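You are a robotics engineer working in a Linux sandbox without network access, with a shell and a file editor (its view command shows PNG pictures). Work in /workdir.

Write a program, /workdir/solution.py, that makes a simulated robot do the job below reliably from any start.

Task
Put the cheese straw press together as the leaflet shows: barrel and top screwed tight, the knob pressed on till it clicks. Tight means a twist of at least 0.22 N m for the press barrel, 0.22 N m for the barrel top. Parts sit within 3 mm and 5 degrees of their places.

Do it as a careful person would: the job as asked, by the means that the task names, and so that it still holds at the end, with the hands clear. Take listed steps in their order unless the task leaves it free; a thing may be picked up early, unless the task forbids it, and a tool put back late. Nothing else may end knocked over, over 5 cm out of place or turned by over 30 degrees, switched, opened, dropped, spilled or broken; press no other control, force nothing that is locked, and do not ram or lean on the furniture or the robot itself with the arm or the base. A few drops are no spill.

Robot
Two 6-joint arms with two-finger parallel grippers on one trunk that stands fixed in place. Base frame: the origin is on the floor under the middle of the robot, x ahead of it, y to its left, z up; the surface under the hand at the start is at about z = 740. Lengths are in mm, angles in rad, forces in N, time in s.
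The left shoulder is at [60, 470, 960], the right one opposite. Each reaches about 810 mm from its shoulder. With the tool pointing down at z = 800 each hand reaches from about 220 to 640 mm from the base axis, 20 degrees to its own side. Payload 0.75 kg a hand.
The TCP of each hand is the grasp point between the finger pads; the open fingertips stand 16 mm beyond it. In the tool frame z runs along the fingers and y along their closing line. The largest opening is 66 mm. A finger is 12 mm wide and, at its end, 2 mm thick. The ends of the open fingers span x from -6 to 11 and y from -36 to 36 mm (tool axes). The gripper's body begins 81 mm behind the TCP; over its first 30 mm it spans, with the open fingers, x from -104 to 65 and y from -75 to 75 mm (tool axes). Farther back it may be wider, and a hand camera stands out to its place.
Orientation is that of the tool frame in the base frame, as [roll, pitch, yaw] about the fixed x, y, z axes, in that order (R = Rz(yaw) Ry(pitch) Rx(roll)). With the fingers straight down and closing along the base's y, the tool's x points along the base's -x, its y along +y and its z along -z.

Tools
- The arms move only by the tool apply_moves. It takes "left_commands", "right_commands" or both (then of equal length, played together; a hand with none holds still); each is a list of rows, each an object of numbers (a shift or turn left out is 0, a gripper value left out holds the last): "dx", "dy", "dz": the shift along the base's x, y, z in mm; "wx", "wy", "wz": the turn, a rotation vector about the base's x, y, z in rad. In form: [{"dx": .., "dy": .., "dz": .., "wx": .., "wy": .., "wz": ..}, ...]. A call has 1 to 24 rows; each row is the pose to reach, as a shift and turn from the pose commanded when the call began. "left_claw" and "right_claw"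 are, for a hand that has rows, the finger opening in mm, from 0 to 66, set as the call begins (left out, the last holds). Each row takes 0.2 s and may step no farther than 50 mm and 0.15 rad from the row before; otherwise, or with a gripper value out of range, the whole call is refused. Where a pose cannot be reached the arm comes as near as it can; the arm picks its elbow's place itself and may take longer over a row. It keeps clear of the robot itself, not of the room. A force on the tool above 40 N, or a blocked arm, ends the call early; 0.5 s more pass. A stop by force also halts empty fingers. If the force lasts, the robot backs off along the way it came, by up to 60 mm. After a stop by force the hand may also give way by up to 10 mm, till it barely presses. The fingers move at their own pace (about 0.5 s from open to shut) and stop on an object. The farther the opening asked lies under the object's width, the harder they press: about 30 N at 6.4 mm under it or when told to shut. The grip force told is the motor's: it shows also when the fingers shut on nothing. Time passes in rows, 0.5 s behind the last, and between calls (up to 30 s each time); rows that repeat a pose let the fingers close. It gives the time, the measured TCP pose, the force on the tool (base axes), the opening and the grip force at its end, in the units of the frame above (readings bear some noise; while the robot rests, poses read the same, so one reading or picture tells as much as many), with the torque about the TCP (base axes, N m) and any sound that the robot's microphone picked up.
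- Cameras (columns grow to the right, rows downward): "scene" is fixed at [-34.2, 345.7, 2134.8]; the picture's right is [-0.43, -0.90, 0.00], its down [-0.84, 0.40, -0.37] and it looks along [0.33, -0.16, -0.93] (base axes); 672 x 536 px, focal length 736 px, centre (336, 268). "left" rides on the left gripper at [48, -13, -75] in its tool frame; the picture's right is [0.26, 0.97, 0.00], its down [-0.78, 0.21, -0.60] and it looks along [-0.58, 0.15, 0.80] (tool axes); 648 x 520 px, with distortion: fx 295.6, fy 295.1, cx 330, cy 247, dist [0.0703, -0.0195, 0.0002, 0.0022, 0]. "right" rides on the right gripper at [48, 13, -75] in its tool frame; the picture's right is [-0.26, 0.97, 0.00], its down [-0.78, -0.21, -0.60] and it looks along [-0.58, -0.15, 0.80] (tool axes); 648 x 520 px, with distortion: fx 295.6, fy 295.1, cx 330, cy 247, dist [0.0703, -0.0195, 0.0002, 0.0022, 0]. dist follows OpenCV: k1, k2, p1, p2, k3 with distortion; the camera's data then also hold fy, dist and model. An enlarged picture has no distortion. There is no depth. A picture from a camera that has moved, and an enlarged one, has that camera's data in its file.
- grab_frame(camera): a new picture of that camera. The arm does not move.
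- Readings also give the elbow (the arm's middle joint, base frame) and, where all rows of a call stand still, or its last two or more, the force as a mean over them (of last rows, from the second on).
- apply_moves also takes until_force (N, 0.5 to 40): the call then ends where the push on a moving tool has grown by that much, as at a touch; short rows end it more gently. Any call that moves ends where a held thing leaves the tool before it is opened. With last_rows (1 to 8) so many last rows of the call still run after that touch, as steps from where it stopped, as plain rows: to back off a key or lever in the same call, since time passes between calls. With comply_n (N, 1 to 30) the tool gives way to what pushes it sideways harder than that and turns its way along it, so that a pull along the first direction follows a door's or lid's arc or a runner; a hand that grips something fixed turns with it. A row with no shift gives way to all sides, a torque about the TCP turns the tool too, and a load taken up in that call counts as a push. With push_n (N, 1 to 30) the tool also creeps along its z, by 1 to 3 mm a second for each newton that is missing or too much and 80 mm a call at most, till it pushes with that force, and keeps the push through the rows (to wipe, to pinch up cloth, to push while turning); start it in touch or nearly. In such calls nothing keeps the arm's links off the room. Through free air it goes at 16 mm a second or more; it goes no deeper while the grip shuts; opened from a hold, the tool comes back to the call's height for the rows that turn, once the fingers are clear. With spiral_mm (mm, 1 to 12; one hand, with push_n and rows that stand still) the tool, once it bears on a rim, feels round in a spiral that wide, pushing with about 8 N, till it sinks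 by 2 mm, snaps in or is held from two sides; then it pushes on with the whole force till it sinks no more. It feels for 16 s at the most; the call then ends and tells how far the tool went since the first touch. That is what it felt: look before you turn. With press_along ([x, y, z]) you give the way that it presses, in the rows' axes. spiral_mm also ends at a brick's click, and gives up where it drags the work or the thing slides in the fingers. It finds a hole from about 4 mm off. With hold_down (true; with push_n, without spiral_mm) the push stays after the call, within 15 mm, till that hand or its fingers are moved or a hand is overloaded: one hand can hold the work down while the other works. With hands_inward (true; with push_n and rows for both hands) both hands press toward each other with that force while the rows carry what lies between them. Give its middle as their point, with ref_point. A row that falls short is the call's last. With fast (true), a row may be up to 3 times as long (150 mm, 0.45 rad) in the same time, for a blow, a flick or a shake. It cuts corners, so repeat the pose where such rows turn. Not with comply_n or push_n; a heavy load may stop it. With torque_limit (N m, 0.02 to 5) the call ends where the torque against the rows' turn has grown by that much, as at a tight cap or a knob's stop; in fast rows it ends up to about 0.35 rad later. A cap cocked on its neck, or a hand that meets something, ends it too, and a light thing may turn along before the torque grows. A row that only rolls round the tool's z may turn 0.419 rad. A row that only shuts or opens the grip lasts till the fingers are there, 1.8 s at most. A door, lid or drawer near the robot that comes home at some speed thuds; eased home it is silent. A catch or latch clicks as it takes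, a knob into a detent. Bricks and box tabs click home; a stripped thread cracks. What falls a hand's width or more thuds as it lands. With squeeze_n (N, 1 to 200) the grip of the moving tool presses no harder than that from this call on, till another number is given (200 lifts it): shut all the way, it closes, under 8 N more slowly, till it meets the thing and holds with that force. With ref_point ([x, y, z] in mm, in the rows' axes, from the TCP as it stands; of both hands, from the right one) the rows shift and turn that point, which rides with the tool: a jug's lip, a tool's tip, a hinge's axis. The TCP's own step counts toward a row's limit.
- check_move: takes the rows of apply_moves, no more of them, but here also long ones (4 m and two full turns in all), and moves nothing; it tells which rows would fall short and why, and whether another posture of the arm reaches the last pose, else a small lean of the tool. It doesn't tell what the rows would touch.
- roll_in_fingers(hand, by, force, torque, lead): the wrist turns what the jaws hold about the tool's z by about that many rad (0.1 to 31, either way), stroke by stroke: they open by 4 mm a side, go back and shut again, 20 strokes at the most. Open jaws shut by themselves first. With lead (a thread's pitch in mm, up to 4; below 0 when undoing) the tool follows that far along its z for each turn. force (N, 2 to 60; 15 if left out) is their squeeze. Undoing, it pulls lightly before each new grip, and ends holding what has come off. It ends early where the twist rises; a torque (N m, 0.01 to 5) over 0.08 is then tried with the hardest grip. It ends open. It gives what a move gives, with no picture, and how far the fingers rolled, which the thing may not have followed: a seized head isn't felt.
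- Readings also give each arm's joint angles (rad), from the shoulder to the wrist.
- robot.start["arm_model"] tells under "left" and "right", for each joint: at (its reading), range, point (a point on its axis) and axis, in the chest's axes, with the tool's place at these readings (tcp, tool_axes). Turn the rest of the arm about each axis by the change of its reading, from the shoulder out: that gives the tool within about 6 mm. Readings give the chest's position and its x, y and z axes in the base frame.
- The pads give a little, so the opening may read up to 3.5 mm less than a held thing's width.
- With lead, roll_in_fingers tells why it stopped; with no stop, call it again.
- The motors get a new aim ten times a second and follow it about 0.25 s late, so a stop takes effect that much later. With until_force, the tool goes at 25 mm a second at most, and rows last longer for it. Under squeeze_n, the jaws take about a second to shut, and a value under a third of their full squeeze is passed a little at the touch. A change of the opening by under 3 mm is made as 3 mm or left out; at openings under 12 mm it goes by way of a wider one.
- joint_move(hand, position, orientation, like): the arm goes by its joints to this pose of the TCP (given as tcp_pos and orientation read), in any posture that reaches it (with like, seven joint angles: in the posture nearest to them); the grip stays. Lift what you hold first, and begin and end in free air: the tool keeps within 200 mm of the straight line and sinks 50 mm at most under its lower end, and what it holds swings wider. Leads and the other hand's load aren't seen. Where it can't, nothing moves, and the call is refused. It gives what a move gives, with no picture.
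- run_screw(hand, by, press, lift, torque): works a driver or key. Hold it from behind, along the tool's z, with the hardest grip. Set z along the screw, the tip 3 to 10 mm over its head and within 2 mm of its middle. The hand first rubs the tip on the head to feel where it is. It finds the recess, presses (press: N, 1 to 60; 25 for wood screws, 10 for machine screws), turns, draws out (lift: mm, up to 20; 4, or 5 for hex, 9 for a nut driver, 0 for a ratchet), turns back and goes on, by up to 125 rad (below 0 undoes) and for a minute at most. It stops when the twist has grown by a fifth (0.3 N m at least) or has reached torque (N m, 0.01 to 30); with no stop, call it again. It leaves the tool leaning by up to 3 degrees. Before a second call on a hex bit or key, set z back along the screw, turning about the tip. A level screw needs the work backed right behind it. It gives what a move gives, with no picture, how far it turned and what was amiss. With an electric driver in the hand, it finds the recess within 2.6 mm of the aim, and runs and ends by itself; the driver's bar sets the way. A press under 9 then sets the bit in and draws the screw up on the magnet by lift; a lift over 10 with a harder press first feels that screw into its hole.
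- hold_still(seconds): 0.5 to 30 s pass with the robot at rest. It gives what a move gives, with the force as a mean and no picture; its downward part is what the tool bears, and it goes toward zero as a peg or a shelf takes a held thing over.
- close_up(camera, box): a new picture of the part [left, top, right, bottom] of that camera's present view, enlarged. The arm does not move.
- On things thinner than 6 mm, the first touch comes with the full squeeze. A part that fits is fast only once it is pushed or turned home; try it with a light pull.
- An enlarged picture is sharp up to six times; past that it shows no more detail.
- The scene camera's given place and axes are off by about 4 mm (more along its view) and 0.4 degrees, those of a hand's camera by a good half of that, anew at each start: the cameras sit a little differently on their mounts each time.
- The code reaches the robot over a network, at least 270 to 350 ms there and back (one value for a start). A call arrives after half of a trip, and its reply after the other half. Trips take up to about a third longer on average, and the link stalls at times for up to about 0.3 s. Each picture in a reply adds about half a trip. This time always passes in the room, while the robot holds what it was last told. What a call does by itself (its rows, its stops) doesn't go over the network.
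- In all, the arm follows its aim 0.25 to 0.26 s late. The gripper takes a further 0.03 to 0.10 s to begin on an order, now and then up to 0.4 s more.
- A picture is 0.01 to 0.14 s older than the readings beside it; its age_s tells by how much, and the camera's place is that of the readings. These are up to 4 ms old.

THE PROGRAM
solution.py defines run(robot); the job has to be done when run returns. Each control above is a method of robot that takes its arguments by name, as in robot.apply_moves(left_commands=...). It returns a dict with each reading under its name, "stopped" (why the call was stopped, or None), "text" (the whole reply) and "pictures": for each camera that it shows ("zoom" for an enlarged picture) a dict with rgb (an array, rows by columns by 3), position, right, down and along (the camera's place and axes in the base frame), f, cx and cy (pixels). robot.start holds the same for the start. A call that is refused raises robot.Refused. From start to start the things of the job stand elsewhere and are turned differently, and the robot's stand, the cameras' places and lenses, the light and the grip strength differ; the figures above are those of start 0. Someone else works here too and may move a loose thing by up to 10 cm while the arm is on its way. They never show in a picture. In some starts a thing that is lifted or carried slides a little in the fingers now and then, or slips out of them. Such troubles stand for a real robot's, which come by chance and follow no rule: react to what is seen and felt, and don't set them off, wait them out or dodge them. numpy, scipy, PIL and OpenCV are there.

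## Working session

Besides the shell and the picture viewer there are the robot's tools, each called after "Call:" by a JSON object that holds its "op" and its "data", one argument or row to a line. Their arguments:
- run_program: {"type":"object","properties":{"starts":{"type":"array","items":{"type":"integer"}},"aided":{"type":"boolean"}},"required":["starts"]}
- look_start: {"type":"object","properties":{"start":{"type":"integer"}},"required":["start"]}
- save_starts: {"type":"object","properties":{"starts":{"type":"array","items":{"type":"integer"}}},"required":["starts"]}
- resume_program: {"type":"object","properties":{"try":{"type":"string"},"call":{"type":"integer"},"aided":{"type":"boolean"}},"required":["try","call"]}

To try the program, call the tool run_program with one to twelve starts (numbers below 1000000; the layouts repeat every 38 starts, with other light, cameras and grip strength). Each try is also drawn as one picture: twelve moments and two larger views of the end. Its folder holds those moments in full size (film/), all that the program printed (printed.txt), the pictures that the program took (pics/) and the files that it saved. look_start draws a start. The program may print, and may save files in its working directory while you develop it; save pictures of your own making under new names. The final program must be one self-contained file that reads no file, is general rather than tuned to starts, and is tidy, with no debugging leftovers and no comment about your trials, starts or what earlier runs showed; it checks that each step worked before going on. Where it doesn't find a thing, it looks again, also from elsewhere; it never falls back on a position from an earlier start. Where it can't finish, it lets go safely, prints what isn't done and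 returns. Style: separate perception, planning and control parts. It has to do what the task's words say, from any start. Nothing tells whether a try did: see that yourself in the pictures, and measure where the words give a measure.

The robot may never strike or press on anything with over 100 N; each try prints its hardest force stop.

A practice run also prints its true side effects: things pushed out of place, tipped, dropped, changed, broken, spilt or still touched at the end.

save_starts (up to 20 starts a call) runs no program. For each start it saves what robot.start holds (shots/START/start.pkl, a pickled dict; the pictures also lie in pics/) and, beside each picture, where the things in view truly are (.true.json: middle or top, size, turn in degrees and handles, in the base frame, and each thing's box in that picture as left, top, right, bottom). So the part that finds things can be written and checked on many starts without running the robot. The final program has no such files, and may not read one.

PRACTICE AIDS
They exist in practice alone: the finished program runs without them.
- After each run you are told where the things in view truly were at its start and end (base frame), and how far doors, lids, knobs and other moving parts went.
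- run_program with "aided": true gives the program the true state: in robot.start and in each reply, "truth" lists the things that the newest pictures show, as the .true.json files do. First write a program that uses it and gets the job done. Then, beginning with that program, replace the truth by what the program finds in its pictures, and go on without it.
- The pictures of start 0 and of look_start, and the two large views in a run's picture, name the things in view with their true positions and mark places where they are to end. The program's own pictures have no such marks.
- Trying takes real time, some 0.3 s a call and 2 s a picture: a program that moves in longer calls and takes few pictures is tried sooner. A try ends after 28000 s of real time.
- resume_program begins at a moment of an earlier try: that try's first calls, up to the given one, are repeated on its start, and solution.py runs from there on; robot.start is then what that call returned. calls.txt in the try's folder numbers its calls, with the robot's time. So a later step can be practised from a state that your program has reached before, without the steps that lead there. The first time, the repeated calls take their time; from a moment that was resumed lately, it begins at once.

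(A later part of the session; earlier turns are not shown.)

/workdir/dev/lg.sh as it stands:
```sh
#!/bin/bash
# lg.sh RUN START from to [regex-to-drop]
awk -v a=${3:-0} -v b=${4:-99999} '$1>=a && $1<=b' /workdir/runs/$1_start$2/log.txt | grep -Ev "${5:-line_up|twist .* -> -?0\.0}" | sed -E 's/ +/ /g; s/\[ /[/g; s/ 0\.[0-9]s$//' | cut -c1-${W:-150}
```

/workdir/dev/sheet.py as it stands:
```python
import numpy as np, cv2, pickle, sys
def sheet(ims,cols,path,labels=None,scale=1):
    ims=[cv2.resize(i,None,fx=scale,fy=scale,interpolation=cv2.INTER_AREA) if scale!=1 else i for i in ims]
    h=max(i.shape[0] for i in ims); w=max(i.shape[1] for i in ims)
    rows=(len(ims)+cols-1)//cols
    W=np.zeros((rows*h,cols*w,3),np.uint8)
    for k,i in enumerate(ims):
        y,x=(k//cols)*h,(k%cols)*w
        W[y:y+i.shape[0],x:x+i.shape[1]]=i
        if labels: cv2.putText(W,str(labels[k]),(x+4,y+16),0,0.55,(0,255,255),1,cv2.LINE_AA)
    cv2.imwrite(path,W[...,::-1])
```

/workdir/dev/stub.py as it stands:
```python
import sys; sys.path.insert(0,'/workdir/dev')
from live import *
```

Call:
{"op": "run_program", "data": {
  "starts": [78,79,80,81,84,86,87,91]
}}

```text
start 78: the program ran to its end; ended at 1290 s after 575 calls; force stops 0; side effects: none; picture: runs/041_start78/film.png
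truly, at the start (base frame, mm): press foot ring middle [534.0, 206.0, 758.0], turned -104.0 degrees; star die middle [377.0, 172.0, 746.0], turned -8.0 degrees; plunger middle [541.0, -223.0, 832.0], turned -149.0 degrees; finger yoke middle [376.0, 312.0, 745.0], turned 147.0 degrees; stop collar middle [311.0, -107.0, 759.0], turned 122.0 degrees; press barrel middle [609.0, 396.0, 805.0], turned 44.0 degrees; barrel top middle [593.0, 94.0, 748.0], turned 69.0 degrees; palm knob middle [369.0, 18.0, 765.0], turned -80.0 degrees; maple board middle [458.0, -104.0, 745.0], turned -93.0 degrees
truly, at the end (base frame, mm): press foot ring middle [449.0, 164.0, 758.0], turned -169.0 degrees; star die middle [449.0, 163.0, 759.0], turned -102.0 degrees; plunger middle [449.0, 163.0, 837.0], turned -95.0 degrees; finger yoke middle [449.0, 164.0, 858.0], turned 136.0 degrees; stop collar middle [449.0, 164.0, 889.0], turned -91.0 degrees; press barrel middle [449.0, 164.0, 820.0], turned -46.0 degrees; barrel top middle [449.0, 164.0, 871.0], turned -151.0 degrees; palm knob middle [449.0, 163.0, 923.0], turned -61.0 degrees; maple board middle [508.0, 448.0, 745.0], turned -106.0 degrees
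The ring is in place.
Trouble with the die: the left hand was stopped: stopped in row 6 (left hand): the held thing left the tool; the commanded pose is now the measured one.
The die is in place.
The barrel is tight at 0.39 N m.
The barrel is in place.
The plunger is in place.
The yoke is in place.
The top is tight at 0.39 N m.
The top is in place.
The collar is in place.
The knob is in place.
The press is put together.

start 79: the program ran to its end; ended at 1079 s after 515 calls; force stops 0; side effects: none; picture: runs/041_start79/film.png
truly, at the start (base frame, mm): press foot ring middle [410.0, 214.0, 758.0], turned -87.0 degrees; star die middle [452.0, 340.0, 746.0], turned -46.0 degrees; plunger middle [516.0, -204.0, 832.0], turned -146.0 degrees; finger yoke middle [316.0, 519.0, 755.0], turned 105.0 degrees; stop collar middle [471.0, 72.0, 749.0], turned -86.0 degrees; press barrel middle [487.0, 549.0, 805.0], turned 168.0 degrees; barrel top middle [291.0, 23.0, 757.0], turned 165.0 degrees; palm knob middle [452.0, -215.0, 765.0], turned -9.0 degrees; maple board middle [404.0, -112.0, 745.0], turned -92.0 degrees
truly, at the end (base frame, mm): press foot ring middle [403.0, 219.0, 758.0], turned -162.0 degrees; plunger middle [403.0, 219.0, 837.0], turned -94.0 degrees; finger yoke middle [403.0, 219.0, 858.0], turned 140.0 degrees; stop collar middle [477.0, 461.0, 759.0], turned -37.0 degrees; press barrel middle [403.0, 219.0, 820.0], turned 46.0 degrees; barrel top middle [403.0, 219.0, 880.0], turned -138.0 degrees; palm knob middle [452.0, -215.0, 765.0], turned -9.0 degrees; maple board middle [385.0, 518.0, 745.0], turned -89.0 degrees
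Trouble with the ring: the left hand was stopped: stopped in row 6 (left hand): the held thing left the tool; the commanded pose is now the measured one.
The ring is in place.
The die is in place.
The barrel is tight at 0.35 N m.
The barrel is in place.
The plunger is in place.
The yoke is in place.
Trouble with the top: the right hand cannot get at the barrel.
Trouble with the top: the right hand cannot get at the barrel.
Trouble with the top: the right hand cannot get at the barrel.
Trouble with the top: there is no way to get at the ring.
Trouble with the top: there is no way to get at the ring.
Trouble with the top: there is no way to get at the ring.
Trouble with the top: there is no way to get at the ring.
Stopping: the top could not be put on.  Not done: top, collar, knob.

start 80: the program ran to its end; ended at 1098 s after 506 calls; force stops 0; side effects: none; picture: runs/041_start80/film.png
truly, at the start (base frame, mm): press foot ring middle [413.0, 281.0, 758.0], turned -96.0 degrees; star die middle [487.0, 584.0, 756.0], turned 141.0 degrees; plunger middle [372.0, -275.0, 753.0], turned 161.0 degrees; finger yoke middle [523.0, 299.0, 745.0], turned 59.0 degrees; stop collar middle [476.0, -163.0, 759.0], turned -10.0 degrees; press barrel middle [297.0, 514.0, 805.0], turned -170.0 degrees; barrel top middle [315.0, -28.0, 758.0], turned 50.0 degrees; palm knob middle [506.0, 31.0, 765.0], turned 88.0 degrees; maple board middle [382.0, -25.0, 745.0], turned -101.0 degrees
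truly, at the end (base frame, mm): press foot ring middle [355.0, 221.0, 758.0], turned 164.0 degrees; finger yoke middle [355.0, 221.0, 858.0], turned -21.0 degrees; stop collar middle [355.0, 221.0, 889.0], turned 32.0 degrees; press barrel middle [355.0, 221.0, 820.0], turned 41.0 degrees; barrel top middle [355.0, 221.0, 871.0], turned 79.0 degrees; palm knob middle [355.0, 221.0, 923.0], turned 92.0 degrees; maple board middle [432.0, 548.0, 745.0], turned -86.0 degrees
The ring is in place.
The die is in place.
The barrel is tight at 0.37 N m.
The barrel is in place.
The plunger is in place.
The yoke is in place.
The top is tight at 0.33 N m.
The top is in place.
The collar is in place.
The knob is in place.
The press is put together.

start 81: the program ran to its end; ended at 1096 s after 495 calls; force stops 0; side effects: none; picture: runs/041_start81/film.png
truly, at the start (base frame, mm): press foot ring middle [390.0, 113.0, 758.0], turned -111.0 degrees; star die middle [514.0, 196.0, 746.0], turned 17.0 degrees; plunger middle [346.0, -58.0, 832.0], turned -40.0 degrees; finger yoke middle [464.0, 507.0, 755.0], turned -135.0 degrees; stop collar middle [497.0, -130.0, 759.0], turned 141.0 degrees; press barrel middle [363.0, 323.0, 805.0], turned -86.0 degrees; barrel top middle [291.0, 104.0, 748.0], turned -63.0 degrees; palm knob middle [441.0, 62.0, 755.0], turned -91.0 degrees; maple board middle [388.0, -138.0, 745.0], turned -97.0 degrees; leaflet middle [708.0, 160.0, 873.0], turned -84.0 degrees; maple board middle [387.0, 444.0, 745.0], turned -85.0 degrees
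truly, at the end (base frame, mm): press foot ring middle [381.0, 124.0, 758.0], turned -170.0 degrees; plunger middle [382.0, 124.0, 837.0], turned -35.0 degrees; finger yoke middle [382.0, 124.0, 858.0], turned 149.0 degrees; stop collar middle [382.0, 124.0, 889.0], turned -124.0 degrees; press barrel middle [381.0, 124.0, 820.0], turned -172.0 degrees; barrel top middle [381.0, 124.0, 871.0], turned 0.0 degrees; palm knob middle [382.0, 124.0, 923.0], turned -131.0 degrees; maple board middle [387.0, 444.0, 745.0], turned -85.0 degrees
The ring is in place.
The die is in place.
The barrel is tight at 0.35 N m.
The barrel is in place.
The plunger is in place.
Trouble with the yoke: the left hand was stopped: stopped in row 7 (left hand): the held thing left the tool; the commanded pose is now the measured one.
The yoke is in place.
The top is tight at 0.32 N m.
The top is in place.
The collar is in place.
The knob is in place.
The press is put together.

start 84: the program ran to its end; ended at 1386 s after 717 calls; force stops 0; side effects: none; picture: runs/041_start84/film.png
truly, at the start (base frame, mm): press foot ring middle [446.0, 182.0, 758.0], turned -113.0 degrees; star die middle [311.0, 81.0, 746.0], turned -104.0 degrees; plunger middle [416.0, 105.0, 772.0], turned -6.0 degrees; stop collar middle [531.0, 113.0, 749.0], turned -157.0 degrees; press barrel middle [324.0, 397.0, 805.0], turned -34.0 degrees; barrel top middle [553.0, -32.0, 754.0], turned 77.0 degrees; palm knob middle [332.0, -224.0, 765.0], turned 53.0 degrees; maple board middle [415.0, -141.0, 745.0], turned -107.0 degrees; maple board middle [437.0, 417.0, 745.0], turned -104.0 degrees
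truly, at the end (base frame, mm): press foot ring middle [442.0, 193.0, 758.0], turned 172.0 degrees; star die middle [441.0, 193.0, 759.0], turned -159.0 degrees; plunger middle [442.0, 193.0, 837.0], turned 48.0 degrees; finger yoke middle [442.0, 193.0, 858.0], turned 145.0 degrees; stop collar middle [319.0, 105.0, 749.0], turned -63.0 degrees; press barrel middle [442.0, 193.0, 820.0], turned -137.0 degrees; barrel top middle [442.0, 193.0, 880.0], turned 152.0 degrees; maple board middle [437.0, 417.0, 745.0], turned -104.0 degrees
The ring is in place.
The die is in place.
The barrel is tight at 0.36 N m.
The barrel is in place.
The plunger is in place.
The yoke is in place.
Trouble with the top: the right hand cannot get at the barrel.
Trouble with the top: the right hand cannot get at the barrel.
Trouble with the top: the right hand cannot get at the barrel.
Trouble with the top: the right hand cannot get at the barrel.
Trouble with the top: the right hand cannot get at the barrel.
Trouble with the top: the right hand cannot get at the barrel.
Trouble with the top: the right hand cannot get at the barrel.
Stopping: the top could not be put on.  Not done: top, collar, knob.

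start 86: the program ran to its end; ended at 439 s after 197 calls; force stops 0; side effects: none; picture: runs/041_start86/film.png
truly, at the start (base frame, mm): press foot ring middle [475.0, 160.0, 758.0], turned -104.0 degrees; star die middle [604.0, 199.0, 746.0], turned -48.0 degrees; plunger middle [701.0, -83.0, 753.0], turned -110.0 degrees; finger yoke middle [471.0, 621.0, 754.0], turned -76.0 degrees; stop collar middle [327.0, 121.0, 749.0], turned 138.0 degrees; press barrel middle [597.0, 564.0, 805.0], turned -107.0 degrees; barrel top middle [485.0, -208.0, 758.0], turned -151.0 degrees; palm knob middle [530.0, -124.0, 765.0], turned -123.0 degrees; maple board middle [431.0, -87.0, 745.0], turned -97.0 degrees
truly, at the end (base frame, mm): press foot ring middle [473.0, 157.0, 758.0], turned -105.0 degrees; star die middle [473.0, 157.0, 759.0], turned -60.0 degrees; plunger middle [701.0, -83.0, 753.0], turned -110.0 degrees; finger yoke middle [471.0, 621.0, 754.0], turned -76.0 degrees; stop collar middle [327.0, 121.0, 749.0], turned 138.0 degrees; press barrel middle [810.0, 553.0, 766.0], turned -142.0 degrees; barrel top middle [485.0, -208.0, 758.0], turned -151.0 degrees; palm knob middle [530.0, -124.0, 765.0], turned -123.0 degrees; maple board middle [451.0, 492.0, 745.0], turned -91.0 degrees
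The ring is in place.
Trouble with the die: the left hand was stopped: stopped in row 6 (left hand): the held thing left the tool; the commanded pose is now the measured one.
The die is in place.
Trouble with the barrel: the left hand was stopped: stopped in row 6 (left hand): the held thing left the tool; the commanded pose is now the measured one.
Trouble with the barrel: there is no way to get at the barrel.
Trouble with the barrel: there is no way to get at the barrel.
Trouble with the barrel: there is no way to get at the barrel.
Trouble with the barrel: there is no way to get at the barrel.
Trouble with the barrel: there is no way to get at the barrel.
Trouble with the barrel: there is no way to get at the barrel.
Stopping: the barrel could not be put on.  Not done: barrel, plunger, yoke, top, collar, knob.

start 87: the program ran to its end; ended at 343 s after 145 calls; force stops 0; side effects: none; picture: runs/041_start87/film.png
truly, at the start (base frame, mm): press foot ring middle [496.0, 71.0, 758.0], turned -120.0 degrees; star die middle [406.0, 198.0, 751.0], turned -127.0 degrees; plunger middle [714.0, -249.0, 753.0], turned 85.0 degrees; finger yoke middle [338.0, 302.0, 755.0], turned -31.0 degrees; stop collar middle [347.0, -129.0, 759.0], turned 137.0 degrees; press barrel middle [642.0, 350.0, 766.0], turned -92.0 degrees; barrel top middle [431.0, -46.0, 755.0], turned 12.0 degrees; palm knob middle [416.0, -321.0, 755.0], turned 165.0 degrees; maple board middle [447.0, -187.0, 745.0], turned -96.0 degrees; maple board middle [427.0, 349.0, 745.0], turned -81.0 degrees
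truly, at the end (base frame, mm): press foot ring middle [496.0, 71.0, 758.0], turned -120.0 degrees; star die middle [406.0, 198.0, 751.0], turned -127.0 degrees; plunger middle [714.0, -249.0, 753.0], turned 85.0 degrees; finger yoke middle [338.0, 302.0, 755.0], turned -31.0 degrees; stop collar middle [347.0, -129.0, 759.0], turned 137.0 degrees; press barrel middle [642.0, 350.0, 766.0], turned -92.0 degrees; barrel top middle [431.0, -46.0, 755.0], turned 12.0 degrees; palm knob middle [416.0, -321.0, 755.0], turned 165.0 degrees; maple board middle [427.0, 349.0, 745.0], turned -81.0 degrees
Stopping: the top cannot be found.  Not done: ring, die, barrel, plunger, yoke, top, collar, knob.

start 91: the program ran to its end; ended at 354 s after 161 calls; force stops 0; side effects: none; picture: runs/041_start91/film.png
truly, at the start (base frame, mm): press foot ring middle [452.0, 58.0, 758.0], turned -103.0 degrees; star die middle [283.0, 311.0, 756.0], turned 4.0 degrees; plunger middle [430.0, -168.0, 832.0], turned 124.0 degrees; finger yoke middle [393.0, 436.0, 755.0], turned 148.0 degrees; stop collar middle [408.0, -51.0, 749.0], turned -19.0 degrees; press barrel middle [275.0, 168.0, 766.0], turned 169.0 degrees; barrel top middle [615.0, 113.0, 748.0], turned 110.0 degrees; palm knob middle [609.0, -140.0, 765.0], turned -86.0 degrees; maple board middle [483.0, -221.0, 745.0], turned -85.0 degrees; maple board middle [426.0, 340.0, 745.0], turned -98.0 degrees
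truly, at the end (base frame, mm): press foot ring middle [397.0, 163.0, 758.0], turned -99.0 degrees; star die middle [397.0, 164.0, 759.0], turned -3.0 degrees; plunger middle [430.0, -168.0, 832.0], turned 124.0 degrees; finger yoke middle [393.0, 436.0, 755.0], turned 148.0 degrees; stop collar middle [408.0, -51.0, 749.0], turned -19.0 degrees; press barrel middle [343.0, 36.0, 795.0], turned -112.0 degrees; barrel top middle [615.0, 113.0, 748.0], turned 110.0 degrees; palm knob middle [609.0, -140.0, 765.0], turned -86.0 degrees; maple board middle [426.0, 340.0, 745.0], turned -98.0 degrees
The ring is in place.
The die is in place.
Trouble with the barrel: the left hand was stopped: a row fell short.
Trouble with the barrel: the left hand was stopped: a row fell short.
Trouble with the barrel: the left hand was stopped: a row fell short.
Trouble with the barrel: the left hand was stopped: a row fell short.
Trouble with the barrel: the left hand was stopped: a row fell short.
Trouble with the barrel: the left hand was stopped: a row fell short.
Trouble with the barrel: the left hand was stopped: a row fell short.
Stopping: the barrel could not be put on.  Not done: barrel, plunger, yoke, top, collar, knob.
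```

```bash
cd /workdir; cp solution.py dev/built_041.py; cp dev/stub.py solution.py
```

```text
(no output)
```

Call:
{"op": "run_program", "data": {
  "starts": [79,84,86,87,91],
  "aided": true
}}

```text
start 79: the program ran to its end; ended at 1130 s after 501 calls; force stops 0; side effects: none; picture: runs/042_start79/film.png
truly, at the start (base frame, mm): press foot ring middle [410.0, 214.0, 758.0], turned -87.0 degrees; star die middle [452.0, 340.0, 746.0], turned -46.0 degrees; plunger middle [516.0, -204.0, 832.0], turned -146.0 degrees; finger yoke middle [316.0, 519.0, 755.0], turned 105.0 degrees; stop collar middle [471.0, 72.0, 749.0], turned -86.0 degrees; press barrel middle [487.0, 549.0, 805.0], turned 168.0 degrees; barrel top middle [291.0, 23.0, 757.0], turned 165.0 degrees; palm knob middle [452.0, -215.0, 765.0], turned -9.0 degrees; maple board middle [404.0, -112.0, 745.0], turned -92.0 degrees
truly, at the end (base frame, mm): press foot ring middle [390.0, 204.0, 758.0], turned -177.0 degrees; star die middle [391.0, 204.0, 759.0], turned -154.0 degrees; plunger middle [391.0, 204.0, 837.0], turned -94.0 degrees; finger yoke middle [390.0, 204.0, 858.0], turned 143.0 degrees; stop collar middle [391.0, 204.0, 889.0], turned -80.0 degrees; press barrel middle [390.0, 204.0, 820.0], turned 26.0 degrees; barrel top middle [390.0, 204.0, 871.0], turned -163.0 degrees; palm knob middle [391.0, 204.0, 923.0], turned 45.0 degrees; maple board middle [385.0, 518.0, 745.0], turned -89.0 degrees
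 533 The barrel is tight at 0.32 N m.
 621 The plunger does not go in; trying again.
 950 The top is tight at 0.58 N m.
1125 The press is put together.
1130 cpu 37 calls 501 MB 241

start 84: the program ran to its end; ended at 1110 s after 514 calls; force stops 0; side effects: none; picture: runs/042_start84/film.png
truly, at the start (base frame, mm): press foot ring middle [446.0, 182.0, 758.0], turned -113.0 degrees; star die middle [311.0, 81.0, 746.0], turned -104.0 degrees; plunger middle [416.0, 105.0, 772.0], turned -6.0 degrees; stop collar middle [531.0, 113.0, 749.0], turned -157.0 degrees; press barrel middle [324.0, 397.0, 805.0], turned -34.0 degrees; barrel top middle [553.0, -32.0, 754.0], turned 77.0 degrees; palm knob middle [332.0, -224.0, 765.0], turned 53.0 degrees; maple board middle [415.0, -141.0, 745.0], turned -107.0 degrees; maple board middle [437.0, 417.0, 745.0], turned -104.0 degrees
truly, at the end (base frame, mm): press foot ring middle [438.0, 193.0, 758.0], turned -180.0 degrees; star die middle [438.0, 193.0, 759.0], turned -151.0 degrees; plunger middle [438.0, 193.0, 837.0], turned 42.0 degrees; finger yoke middle [438.0, 194.0, 858.0], turned 140.0 degrees; stop collar middle [438.0, 193.0, 889.0], turned -110.0 degrees; press barrel middle [438.0, 193.0, 820.0], turned -129.0 degrees; barrel top middle [438.0, 193.0, 871.0], turned 99.0 degrees; palm knob middle [438.0, 193.0, 923.0], turned 103.0 degrees; maple board middle [437.0, 417.0, 745.0], turned -104.0 degrees
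 537 The barrel is tight at 0.34 N m.
 909 The top is tight at 0.39 N m.
1105 The press is put together.
1110 cpu 32 calls 514 MB 240

start 86: the program ran to its end; ended at 1266 s after 591 calls; force stops 0; side effects: none; picture: runs/042_start86/film.png
truly, at the start (base frame, mm): press foot ring middle [475.0, 160.0, 758.0], turned -104.0 degrees; star die middle [604.0, 199.0, 746.0], turned -48.0 degrees; plunger middle [701.0, -83.0, 753.0], turned -110.0 degrees; finger yoke middle [471.0, 621.0, 754.0], turned -76.0 degrees; stop collar middle [327.0, 121.0, 749.0], turned 138.0 degrees; press barrel middle [597.0, 564.0, 805.0], turned -107.0 degrees; barrel top middle [485.0, -208.0, 758.0], turned -151.0 degrees; palm knob middle [530.0, -124.0, 765.0], turned -123.0 degrees; maple board middle [431.0, -87.0, 745.0], turned -97.0 degrees
truly, at the end (base frame, mm): press foot ring middle [467.0, 162.0, 758.0], turned -178.0 degrees; star die middle [467.0, 162.0, 759.0], turned -133.0 degrees; finger yoke middle [467.0, 162.0, 858.0], turned 141.0 degrees; stop collar middle [467.0, 162.0, 889.0], turned 153.0 degrees; press barrel middle [467.0, 162.0, 820.0], turned 125.0 degrees; barrel top middle [467.0, 162.0, 871.0], turned 133.0 degrees; palm knob middle [467.0, 162.0, 923.0], turned -76.0 degrees; maple board middle [451.0, 492.0, 745.0], turned -91.0 degrees
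 230 Trouble with the die: the left hand was stopped: stopped in row 6 (left hand): the held thing left the tool.
 570 The barrel is tight at 0.41 N m.
 802 Trouble with the top: the right hand was stopped: stopped in row 6 (right hand): the held thing left the tool.
1108 The top is tight at 0.36 N m.
1261 The press is put together.
1266 cpu 49 calls 591 MB 235

start 87: the program ran to its end; ended at 1181 s after 602 calls; force stops 0; side effects: none; picture: runs/042_start87/film.png
truly, at the start (base frame, mm): press foot ring middle [496.0, 71.0, 758.0], turned -120.0 degrees; star die middle [406.0, 198.0, 751.0], turned -127.0 degrees; plunger middle [714.0, -249.0, 753.0], turned 85.0 degrees; finger yoke middle [338.0, 302.0, 755.0], turned -31.0 degrees; stop collar middle [347.0, -129.0, 759.0], turned 137.0 degrees; press barrel middle [642.0, 350.0, 766.0], turned -92.0 degrees; barrel top middle [431.0, -46.0, 755.0], turned 12.0 degrees; palm knob middle [416.0, -321.0, 755.0], turned 165.0 degrees; maple board middle [447.0, -187.0, 745.0], turned -96.0 degrees; maple board middle [427.0, 349.0, 745.0], turned -81.0 degrees
truly, at the end (base frame, mm): press foot ring middle [407.0, 149.0, 758.0], turned 162.0 degrees; star die middle [407.0, 149.0, 768.0], turned -170.0 degrees; plunger middle [714.0, -249.0, 753.0], turned 85.0 degrees; finger yoke middle [338.0, 302.0, 755.0], turned -31.0 degrees; stop collar middle [347.0, -129.0, 759.0], turned 137.0 degrees; press barrel middle [435.0, 101.0, 788.0], turned -140.0 degrees; barrel top middle [431.0, -46.0, 755.0], turned 12.0 degrees; palm knob middle [416.0, -321.0, 755.0], turned 165.0 degrees; maple board middle [427.0, 349.0, 745.0], turned -81.0 degrees
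 382 Trouble with the die: the die does not sit right.
 531 Trouble with the die: the die cannot be found.
 640 Trouble with the die: the die cannot be found.
 780 Trouble with the die: the die cannot be found.
 905 The barrel does not go in; trying again.
 948 The barrel does not go in; trying again.
 985 The barrel does not go in; trying again.
 986 Trouble with the barrel: the barrel does not go in.
1036 The barrel does not go in; trying again.
1080 Trouble with the barrel: the press is not to be seen where it stood.
1097 Trouble with the barrel: the press is not to be seen where it stood.
1116 Trouble with the barrel: the press is not to be seen where it stood.
1134 Trouble with the barrel: the press is not to be seen where it stood.
1153 Trouble with the barrel: the press is not to be seen where it stood.
1171 Trouble with the barrel: the press is not to be seen where it stood.
1171 Stopping: the barrel could not be put on.  Not done: barrel, plunger, yoke, top, collar, knob.
1181 cpu 64 calls 602 MB 363

start 91: the program ran to its end; ended at 365 s after 169 calls; force stops 0; side effects: none; picture: runs/042_start91/film.png
truly, at the start (base frame, mm): press foot ring middle [452.0, 58.0, 758.0], turned -103.0 degrees; star die middle [283.0, 311.0, 756.0], turned 4.0 degrees; plunger middle [430.0, -168.0, 832.0], turned 124.0 degrees; finger yoke middle [393.0, 436.0, 755.0], turned 148.0 degrees; stop collar middle [408.0, -51.0, 749.0], turned -19.0 degrees; press barrel middle [275.0, 168.0, 766.0], turned 169.0 degrees; barrel top middle [615.0, 113.0, 748.0], turned 110.0 degrees; palm knob middle [609.0, -140.0, 765.0], turned -86.0 degrees; maple board middle [483.0, -221.0, 745.0], turned -85.0 degrees; maple board middle [426.0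, 340.0, 745.0], turned -98.0 degrees
truly, at the end (base frame, mm): press foot ring middle [397.0, 162.0, 758.0], turned -99.0 degrees; star die middle [397.0, 162.0, 759.0], turned -3.0 degrees; plunger middle [430.0, -168.0, 832.0], turned 124.0 degrees; finger yoke middle [393.0, 436.0, 755.0], turned 148.0 degrees; stop collar middle [408.0, -51.0, 749.0], turned -19.0 degrees; press barrel middle [343.0, 35.0, 795.0], turned -112.0 degrees; barrel top middle [615.0, 113.0, 748.0], turned 110.0 degrees; palm knob middle [609.0, -140.0, 765.0], turned -86.0 degrees; maple board middle [426.0, 340.0, 745.0], turned -98.0 degrees
 328 Trouble with the barrel: the left hand was stopped: a row fell short.
 332 Trouble with the barrel: the left hand was stopped: a row fell short.
 336 Trouble with the barrel: the left hand was stopped: a row fell short.
 340 Trouble with the barrel: the left hand was stopped: a row fell short.
 345 Trouble with the barrel: the left hand was stopped: a row fell short.
 349 Trouble with the barrel: the left hand was stopped: a row fell short.
 353 Trouble with the barrel: the left hand was stopped: a row fell short.
 353 Stopping: the barrel could not be put on.  Not done: barrel, plunger, yoke, top, collar, knob.
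 364 cpu 25 calls 169 MB 235
```

```bash
cd /workdir; W=330 dev/lg.sh 042 91 295 340 'xxx' | tail -32; sed -n 155,165p runs/042_start91/calls.txt | cut -c1-200
```

```text
 301 #129 line_up left [0.9 0.3 2.1] F [1. -1.6 1.7] Mz 0.03 op 63.6
 301 #130 still barrel True 0.64 [0.3 0.5 -0.4]
 304 #131 advance left z 774 [-0.1 -0. -0.3] [] F [0.3 -1.8 1.9] Mz -0.02 op 63.6
 306 #132 grip left True 46.8 48.2 N 24.3
 308 #133 stand
 308 #134 fit_held barrel 0.72/0.72 [287.5 220.6 805.4] err [0.7 -0.8 0. ] tilt 87.3/88
 308 #134 hold left [0.8 0.5 55.2] lean 80.6
 311 #135 joint_move left [1. 0.3 0. 2.1 -0. -0.2 -0.3]
 316 #138 fit_held barrel 0.70/0.70 [344.2 39.6 781.6] err [-0.9 -0.5 -0.4] tilt 0.1/0
 316 #138 hold left [0.8 0.5 55.2] lean 80.6
 318 #139 line_up left [1.1 -0.6 -1.5] F [-1.5 3.1 2.1] Mz -0.03 op 46.8
 320 #140 advance left z 818 [-0.4 0.2 -0.6] [] F [-1.4 3.1 2.1] Mz -0.04 op 46.8
 322 #141 advance left z 807 [0. -0.6 0.3] [] F [-1.6 2.2 2.2] Mz 0.04 op 46.8
 323 #142 advance left z 798 [0.4 -0.4 1.4] [1.5] F [-2.2 3. 3.9] Mz 0.05 op 46.8
 325 #143 advance left z 798 [1. -1.7 1.2] [4.] F [-2.3 4.4 6.4] Mz -0.04 op 46.8
 328 #145 !! ["left hand out of reach, approached as far as the arm can: row 4 (row 4: the arm would meet the robot's body; short by 12.0 mm and 0.0 rad)"] [311.0, 78.9, 806.1] [208.6, -657.5, 1080.2]
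 328 #145 >>> Trouble with the barrel: the left hand was stopped: a row fell short.
 328 #145 recover
 332 #148 !! ["left hand out of reach, approached as far as the arm can: row 1 (row 1: the arm would meet the robot's body; short by 14.0 mm and 0.017 rad)"] [309.7, 79.0, 806.7] [208.6, -657.5, 1080.2]
 332 #148 >>> Trouble with the barrel: the left hand was stopped: a row fell short.
 332 #148 recover
 336 #151 !! ["left hand out of reach, approached as far as the arm can: row 3 (row 3: the arm would meet the robot's body; short by 21.0 mm and 0.0 rad)"] [294.7, 103.8, 820.9] [208.6, -657.5, 1080.2]
 336 #151 >>> Trouble with the barrel: the left hand was stopped: a row fell short.
 336 #151 recover
 340 #154 !! ["left hand out of reach, approached as far as the arm can: row 1 (row 1: the arm would meet the robot's body; short by 14.0 mm and 0.017 rad)"] [293.1, 103.8, 822.0] [208.6, -657.5, 1080.2]
 340 #154 >>> Trouble with the barrel: the left hand was stopped: a row fell short.
 340 #154 recover
155 342.1 s hold_still
156 343.6 s apply_moves
157 344.6 s apply_moves
158 346.2 s hold_still
159 347.6 s apply_moves
160 348.7 s apply_moves
161 350.3 s hold_still
162 351.7 s apply_moves
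163 352.8 s apply_moves
164 354.4 s hold_still
165 355.8 s apply_moves
```

```bash
cd /workdir; W=260 dev/lg.sh 042 87 0 560 'line_up' | head -90
```

```text
 198 #79 find ['ring', 'die', 'barrel', 'plunger', 'yoke', 'top', 'collar', 'knob'] knob 0.73 [420. -320. 754.] 1; plunger 0.72 [719. -247. 752.] 96; yoke 0.69 [340. 303. 754.] 0; ring 0.64 [500. 73. 757.] 0; collar 0.64 [351. -128. 759.] 3; barrel 0.57 [645. 
 212 #81 refit die 0.71/0.71 [408.5 200.3 744. ] err [2.6 1. -1.1] tilt 12.2/13
 220 #84 find ['top'] 
 229 #87 find ['top'] 
 234 #96 find ['top'] 
 242 #98 find ['top'] 
 250 #101 find ['top'] 
 260 #104 find ['top'] 
 264 #106 find ['top'] 
 269 #108 find ['top'] 
 275 #117 find ['top'] 
 284 #119 find ['top'] 
 290 #121 find ['top'] 
 299 #124 find ['top'] 
 305 #126 find ['top'] 
 309 #128 find ['top'] top 0.33 [431. -40. 768.] 66;
 314 #130 refit top 0.31/0.31 [436.6 -37.6 765.2] err [-2.2 9.7 13.3] tilt 68.5/14
 314 #130 plan_moving_grasp ring left 0.7 [0. 26. 0.] [0.7 1.1 0.5 0. 1.5 -0. ]
 318 #132 refit ring 0.65/0.65 [499.4 72.4 739.3] err [3.3 1.4 -0.7] tilt 0.3/0
 318 #132 plan_moving_grasp ring left 0.4 [0. 26. 0.] [0.7 1.1 0.5 0. 1.6 -0. ]
 326 #136 still ring True 0.66 [0.2 0.3 0. ]
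 329 #137 advance left z 774 [0.2 -1.2 0.1] [] F [-7.6 6.3 1.3] Mz 0.02 op 66.1
 330 #138 grip left True 57.4 58.6 N 23.3
 332 #139 stand
 332 #140 fit_held ring 0.66/0.66 [500.9 69.3 790. ] err [2.9 1.4 -0. ] tilt 0.3/0
 332 #140 hold left [1. -0.7 25.7] lean 0.1
 337 #142 fit_held ring 0.66/0.66 [410.2 93.1 782.6] err [3.3 1.1 -0.4] tilt 0.3/0
 337 #142 hold left [1. -0.7 25.7] lean 0.0
 341 #144 advance left z 794 [-0.1 1.2 -1.1] [] F [0.1 0.1 1. ] Mz -0.01 op 57.4
 343 #145 advance left z 783 [-0.2 0.8 -1.1] [] F [1.1 -0.6 1.3] Mz 0.02 op 57.4
 345 #146 advance left z 774 [0.1 0.5 0.7] [1.5] F [-1.3 0.9 7.6] Mz 0.07 op 57.4
 350 #150 refit ring 0.65/0.65 [412.3 93.7 739.2] err [3.2 1.7 -0.8] tilt 0.5/0
 350 #150 >>> The ring is in place.
 350 #150 plan_fitting_grasp die left 0.4 [0. 14. 0.] [0.8 0.6 1.5 -0.1 1.2 -0.7]
 354 #152 refit die 0.59/0.59 [408.8 198.9 741.1] err [2.9 0.4 -3.9] tilt 4.9/13
 354 #152 plan_fitting_grasp die left 0.3 [0. 14. 0.] [0.7 0.5 1.6 -0. 1.1 -0.8]
 357 #154 still die True 0.58 [-0.3 0.5 1.9]
 360 #155 advance left z 764 [0. 0.6 -1.1] [] F [0.2 -0.7 1.9] Mz 0.01 op 66.1
 362 #156 grip left True 47.3 47.6 N 24.1
 367 #159 fit_held die 0.48/0.48 [457.1 140.5 795. ] err [3.2 1.3 -2. ] tilt 2.2/9
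 367 #159 hold left [-0.2 -0.6 10.7] lean 2.0
 367 #160 fit_upright ring 0.63/0.63 [412.3 93.7 739.3] err [3.3 1.7 -0.7] tilt 0.0/0
 375 #163 advance left z 790 [-0.1 -0.2 2.8] [0.] F [-1.5 1.2 5.7] Mz 0.02 op 47.3
 377 #164 advance left z 790 [0.1 -0.4 2.7] [3.8] F [-3. 3.5 12.3] Mz -0.13 op 47.3
 382 #168 fit_upright ring 0.45/0.45 [415.4 96.4 739.1] err [2.4 1.4 -0.9] tilt 0.0/0
 382 #168 fit_upright ring 0.61/0.61 [415.4 96.4 739.2] err [2.4 1.4 -0.8] tilt 0.0/0
 382 #168 >>> Trouble with the die: the die does not sit right.
 382 #168 recover
 389 #173 fit_upright ring 0.44/0.44 [415.6 96.2 739.1] err [2.6 1.2 -0.9] tilt 0.0/0
 389 #173 fit_upright ring 0.62/0.62 [415.5 96.3 739.1] err [2.5 1.3 -0.9] tilt 0.0/0
 389 #173 plan_moving_grasp ring left 1.1 [0. 26. 0.] [0.8 0.7 1.3 0. 1.2 1.5]
 396 #175 refit ring 0.59/0.59 [415.5 96.7 739. ] err [2.6 1.7 -1. ] tilt 0.1/0
 396 #175 plan_moving_grasp ring left 1.0 [0. 26. 0.] [0.8 0.7 1.3 0. 1.2 1.5]
 400 #177 still ring True 0.65 [0.1 0.1 0.1]
 403 #178 advance left z 774 [-0.6 1. -0.3] [] F [0.4 -0.5 2. ] Mz -0.04 op 66.1
 404 #179 grip left True 57.4 58.6 N 24.4
 407 #180 stand
 407 #181 fit_held ring 0.44/0.44 [413.2 99.5 781.4] err [3.1 1.4 -0.6] tilt 0.7/0
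 407 #181 hold left [0.7 1.2 25.1] lean 0.8
 413 #183 fit_held ring 0.46/0.46 [304.3 149.5 783.9] err [3.3 1.3 -1.1] tilt 0.5/1
 413 #183 hold left [0.7 1.2 25.1] lean 0.6
 417 #185 advance left z 793 [-0.2 0.2 -0.5] [] F [0.4 -1.1 0.4] Mz -0.03 op 57.4
 419 #186 advance left z 782 [-0.3 0.8 -0.9] [] F [-1.1 1.5 0.3] Mz -0.03 op 57.4
 421 #187 advance left z 773 [0.3 -0. 0.3] [1.5] F [0.1 1.5 11.4] Mz -0.02 op 57.4
 427 #191 refit ring 0.47/0.47 [304.8 147.4 739.1] err [3.6 1.4 -0.9] tilt 0.6/0
 427 #191 plan_fitting_grasp die left 0.4 [0. 14. 0.] [0.8 0.7 1.2 0. 1.3 -0. ]
 430 #193 refit die None [301.0, 147.0, 769.0] [412.5 93.3 778.9]
 434 #195 find ['die'] 
 437 #197 find ['die'] 
 442 #206 find ['die'] 
 449 #208 find ['die'] 
 457 #211 find ['die'] 
 467 #214 find ['die'] 
 471 #216 find ['die'] 
 476 #218 find ['die'] 
 482 #227 find ['die'] 
 490 #229 find ['die'] 
 493 #231 find ['die'] 
 501 #234 find ['die'] 
 507 #237 find ['die'] 
 516 #240 find ['die'] 
 521 #249 find ['die'] 
 531 #251 >>> Trouble with the die: the die cannot be found.
 531 #251 recover
 539 #256 fit_upright ring 0.33/0.33 [306.1 146.1 737.3] err [5.1 0.1 -2.7] tilt 0.1/0
 539 #256 fit_upright ring 0.64/0.64 [304.3 147.1 739. ] err [3.3 1.1 -1. ] tilt 0.0/0
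 543 #258 find ['die'] 
 546 #260 find ['die'] 
 551 #269 find ['die'] 
 558 #271 find ['die'] 
```

```bash
cd /workdir; cat dev/sh.py; cat dev/show.py; ls runs/042_start87/ | head -40; ls runs/042_start87/pics | head -5; ls runs/042_start87/fits | head -30; grep -m1 find runs/042_start87/log.txt
```

```text
"""python dev/sh.py RUN pattern... -> /tmp/s.png contact sheet"""
import sys,glob,cv2,os
from sheet import sheet
d=sorted(glob.glob('/workdir/runs/%s'%(sys.argv[1] if '_' in sys.argv[1] else sys.argv[1]+'_*')))[-1]
fs=[f for p in sys.argv[2:] for f in sorted(glob.glob(d+'/'+p))]
ims=[cv2.resize(cv2.imread(f),(648,520),interpolation=cv2.INTER_AREA)[...,::-1] for f in fs]
n=len(ims); cols=min(n,2) if n<=4 else 3 if n<=9 else 4
sheet(ims,cols,'/tmp/s.png',[os.path.basename(f) for f in fs],scale=0.85 if n<=4 else 0.7 if n<=9 else 0.55)
"""python dev/show.py RUN n n n: replay stored fits, prior in red, result in green."""
from live import *
from sheet import sheet
ims=[]; labs=[]
for n in sys.argv[2:]:
  for f in sorted(glob.glob('/workdir/runs/%s/fits/%s*.pkl'%(sys.argv[1],n))):
    name,a,k,tr=pickle.load(open(f,'rb'))
    if name=='still': continue
    r=globals()[name](*a,**k); v=next(x[0] if isinstance(x,list) else x for x in a if isinstance(x,View) or (isinstance(x,list) and x and isinstance(x[0],View)))
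    im=v.rgb.copy(); t=(tr or {}).get(a[0].name)
    for p,c in ((a[0],(255,0,0)),(r and r.part,(0,255,0))):
        if isinstance(p,Part):
            P,T,W=outline(v,p,p.shape.size/25,())
            for x in v.project(P): cv2.circle(im,tuple((x*16).round().astype(int)),20,c,-1,cv2.LINE_AA,4)
    print(f[14:],'None' if r is None else '%.2f/%.2f seen %.0f'%(r.score,merit(r),r.seen),t and r and r.part.middle-t['centre'],'prior',t and isinstance(a[0],Part) and a[0].middle-t['centre'])
    ims.append(cv2.resize(im,(648,520))); labs.append(os.path.basename(f))
sheet(ims,2 if len(ims)in(2,4) else 3,'/tmp/s.png',labs,scale=0.7)
calls.txt
f081_refit_die.jpg
f130_refit_top.jpg
f132_refit_ring.jpg
f140_fit_held_ring.jpg
f142_fit_held_ring.jpg
f150_refit_ring.jpg
f152_refit_die.jpg
f159_fit_held_die.jpg
f160_fit_upright_ring.jpg
f168_fit_upright_ring.jpg
f173_fit_upright_ring.jpg
f175_refit_ring.jpg
f181_fit_held_ring.jpg
f183_fit_held_ring.jpg
f191_refit_ring.jpg
f256_fit_upright_ring.jpg
f319_fit_upright_ring.jpg
f321_refit_ring.jpg
f327_fit_held_ring.jpg
f329_fit_held_ring.jpg
f337_refit_ring.jpg
f400_fit_upright_ring.jpg
f402_refit_barrel.jpg
f410_fit_held_barrel.jpg
f412_fit_held_barrel.jpg
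f421_refit_barrel.jpg
f427_fit_held_barrel.jpg
f431_fit_held_barrel.jpg
f442_refit_barrel.jpg
f450_fit_held_barrel.jpg
f451_fit_upright_ring.jpg
f459_fit_held_barrel.jpg
f460_fit_upright_ring.jpg
f477_fit_held_barrel.jpg
f478_fit_upright_ring.jpg
f495_fit_held_barrel.jpg
f497_fit_held_barrel.jpg
f505_fit_on_axis_barrel.jpg
f505_fit_upright_barrel.jpg
000_left.json
000_left.png
000_right.json
000_right.png
000_scene.json
081_refit_die.pkl
130_refit_top.pkl
132_refit_ring.pkl
136_still_ring.pkl
140_fit_held_ring.pkl
142_fit_held_ring.pkl
150_refit_ring.pkl
152_refit_die.pkl
154_still_die.pkl
159_fit_held_die.pkl
160_fit_upright_ring.pkl
168_fit_upright_ring.pkl
173_fit_upright_ring.pkl
175_refit_ring.pkl
177_still_ring.pkl
181_fit_held_ring.pkl
183_fit_held_ring.pkl
191_refit_ring.pkl
193_refit_die.pkl
256_fit_upright_ring.pkl
319_fit_upright_ring.pkl
321_refit_ring.pkl
323_still_ring.pkl
327_fit_held_ring.pkl
329_fit_held_ring.pkl
337_refit_ring.pkl
339_refit_die.pkl
400_fit_upright_ring.pkl
402_refit_barrel.pkl
406_still_barrel.pkl
 198 #79 find ['ring', 'die', 'barrel', 'plunger', 'yoke', 'top', 'collar', 'knob'] knob 0.73 [ 420. -320.  754.] 1; plunger 0.72 [ 719. -247.  752.] 96; yoke 0.69 [340. 303. 754.] 0; ring 0.64 [500.  73. 757.] 0; collar 0.64 [ 351. -128.  759.] 3; barrel 0.57 [645. 352. 765.] 88; die 0.48 [409. 201. 748.] 9;
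```

```bash
cd /workdir; python dev/sh.py 042_start87 'f081*' 'f130*' 'f152*' 'f159*' 'f168*'
```

```text
(no output)
```

View /tmp/s.png

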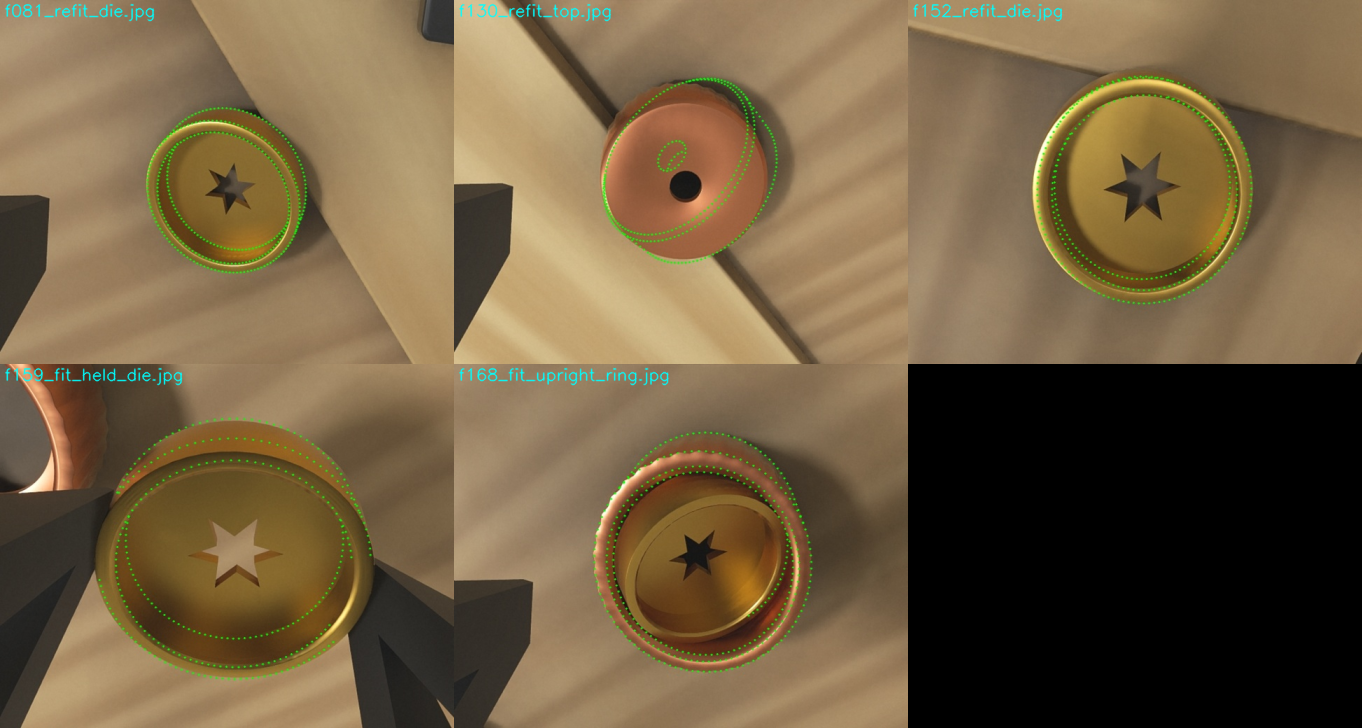

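```bash
cd /workdir; cat dev/off.py; cat dev/sites.py; W=170 dev/lg.sh 042 79 925 950 'line_up|fit_' | tail -8
```

```text
"""Offline cell built from a run's saved world (for planner tests)."""
from live import *
import json
class Fake:
    Refused=RuntimeError
    def __init__(s,st): s.start=st
def offline(n,pkl=None):
    st=pickle.load(open('/workdir/shots/%d/start.pkl'%n,'rb')); c=Cell(Fake(st)); Cell.calibrate(c)
    for a in c.arms: a.joints=a.resting.copy()
    if pkl:
        name,a,k,now=pickle.load(open(pkl,'rb')); c.world=a[2]; c.world.fitted=[]
    return c
"""How many free sites each known world has, and what would be cleared."""
from off import *
import live
live.log=lambda *a:None
W={}
for d in sorted(glob.glob('/workdir/runs/0[2-9]*_start*')):
    f=sorted(glob.glob(d+'/fits/*refit*'))
    if f and int(d.split('/')[3][:3])>=27: W[int(d.split('start')[1])]=f[0]
c=offline(0)
for n,f in sorted(W.items()):
    c.world=pickle.load(open(f,'rb'))[1][2]; c.world.fitted=[]; p=Press(c); t=time.time()
    if any(q.frame is None for q in p.parts.values()): continue
    ring=p.parts['ring']; fs=p.free_sites(); t=time.time()-t; s=p.sites([])
    live._print(n,'in place' if p.suits(ring.frame[:3,3]) else '',len(fs),fs and '%.1f %s'%fs[0],'| clear',len(s),s and ('%.1f %s'%s[0],[b.name for b in p.blockers(s[0][1],16)]),'%.1fs'%t)
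 928 #405 twist 0.7 push 5 -> 0.06 [0.1 0.3 -0.2] F [1.8 -1.6 2.9] Mz 0.06 op 56.3
 930 #406 twist 0.9 push 5 -> 0.08 [0.1 0.4 -0.3] F [3.6 -2.5 6.7] Mz 0.08 op 56.3
 932 #407 twist 1.1 push 5 -> 0.08 [0.2 0.4 -0.4] F [4. -2.8 4.1] Mz 0.08 op 56.3
 934 #408 twist 1.3 push 5 -> 0.06 [0.3 0.3 -0.5] F [4.4 -3.3 7.8] Mz 0.06 op 56.3
 936 #409 twist 1.4 push 5 -> 0.08 [0.3 0.3 -0.6] F [3.8 -2. 3.4] Mz 0.08 op 56.3
 941 #412 twist 1.6 push 5 -> 0.17 [0.1 0.3 -0.7] F [4. -2.8 5.6] Mz 0.16 op 56.3
 945 #415 twist 1.8 push 5 -> 0.58 [-0. 0.3 -0.7] F [0.4 0.2 0.4] Mz 0.56 op 56.3
 950 #418 >>> The top is tight at 0.58 N m.
```

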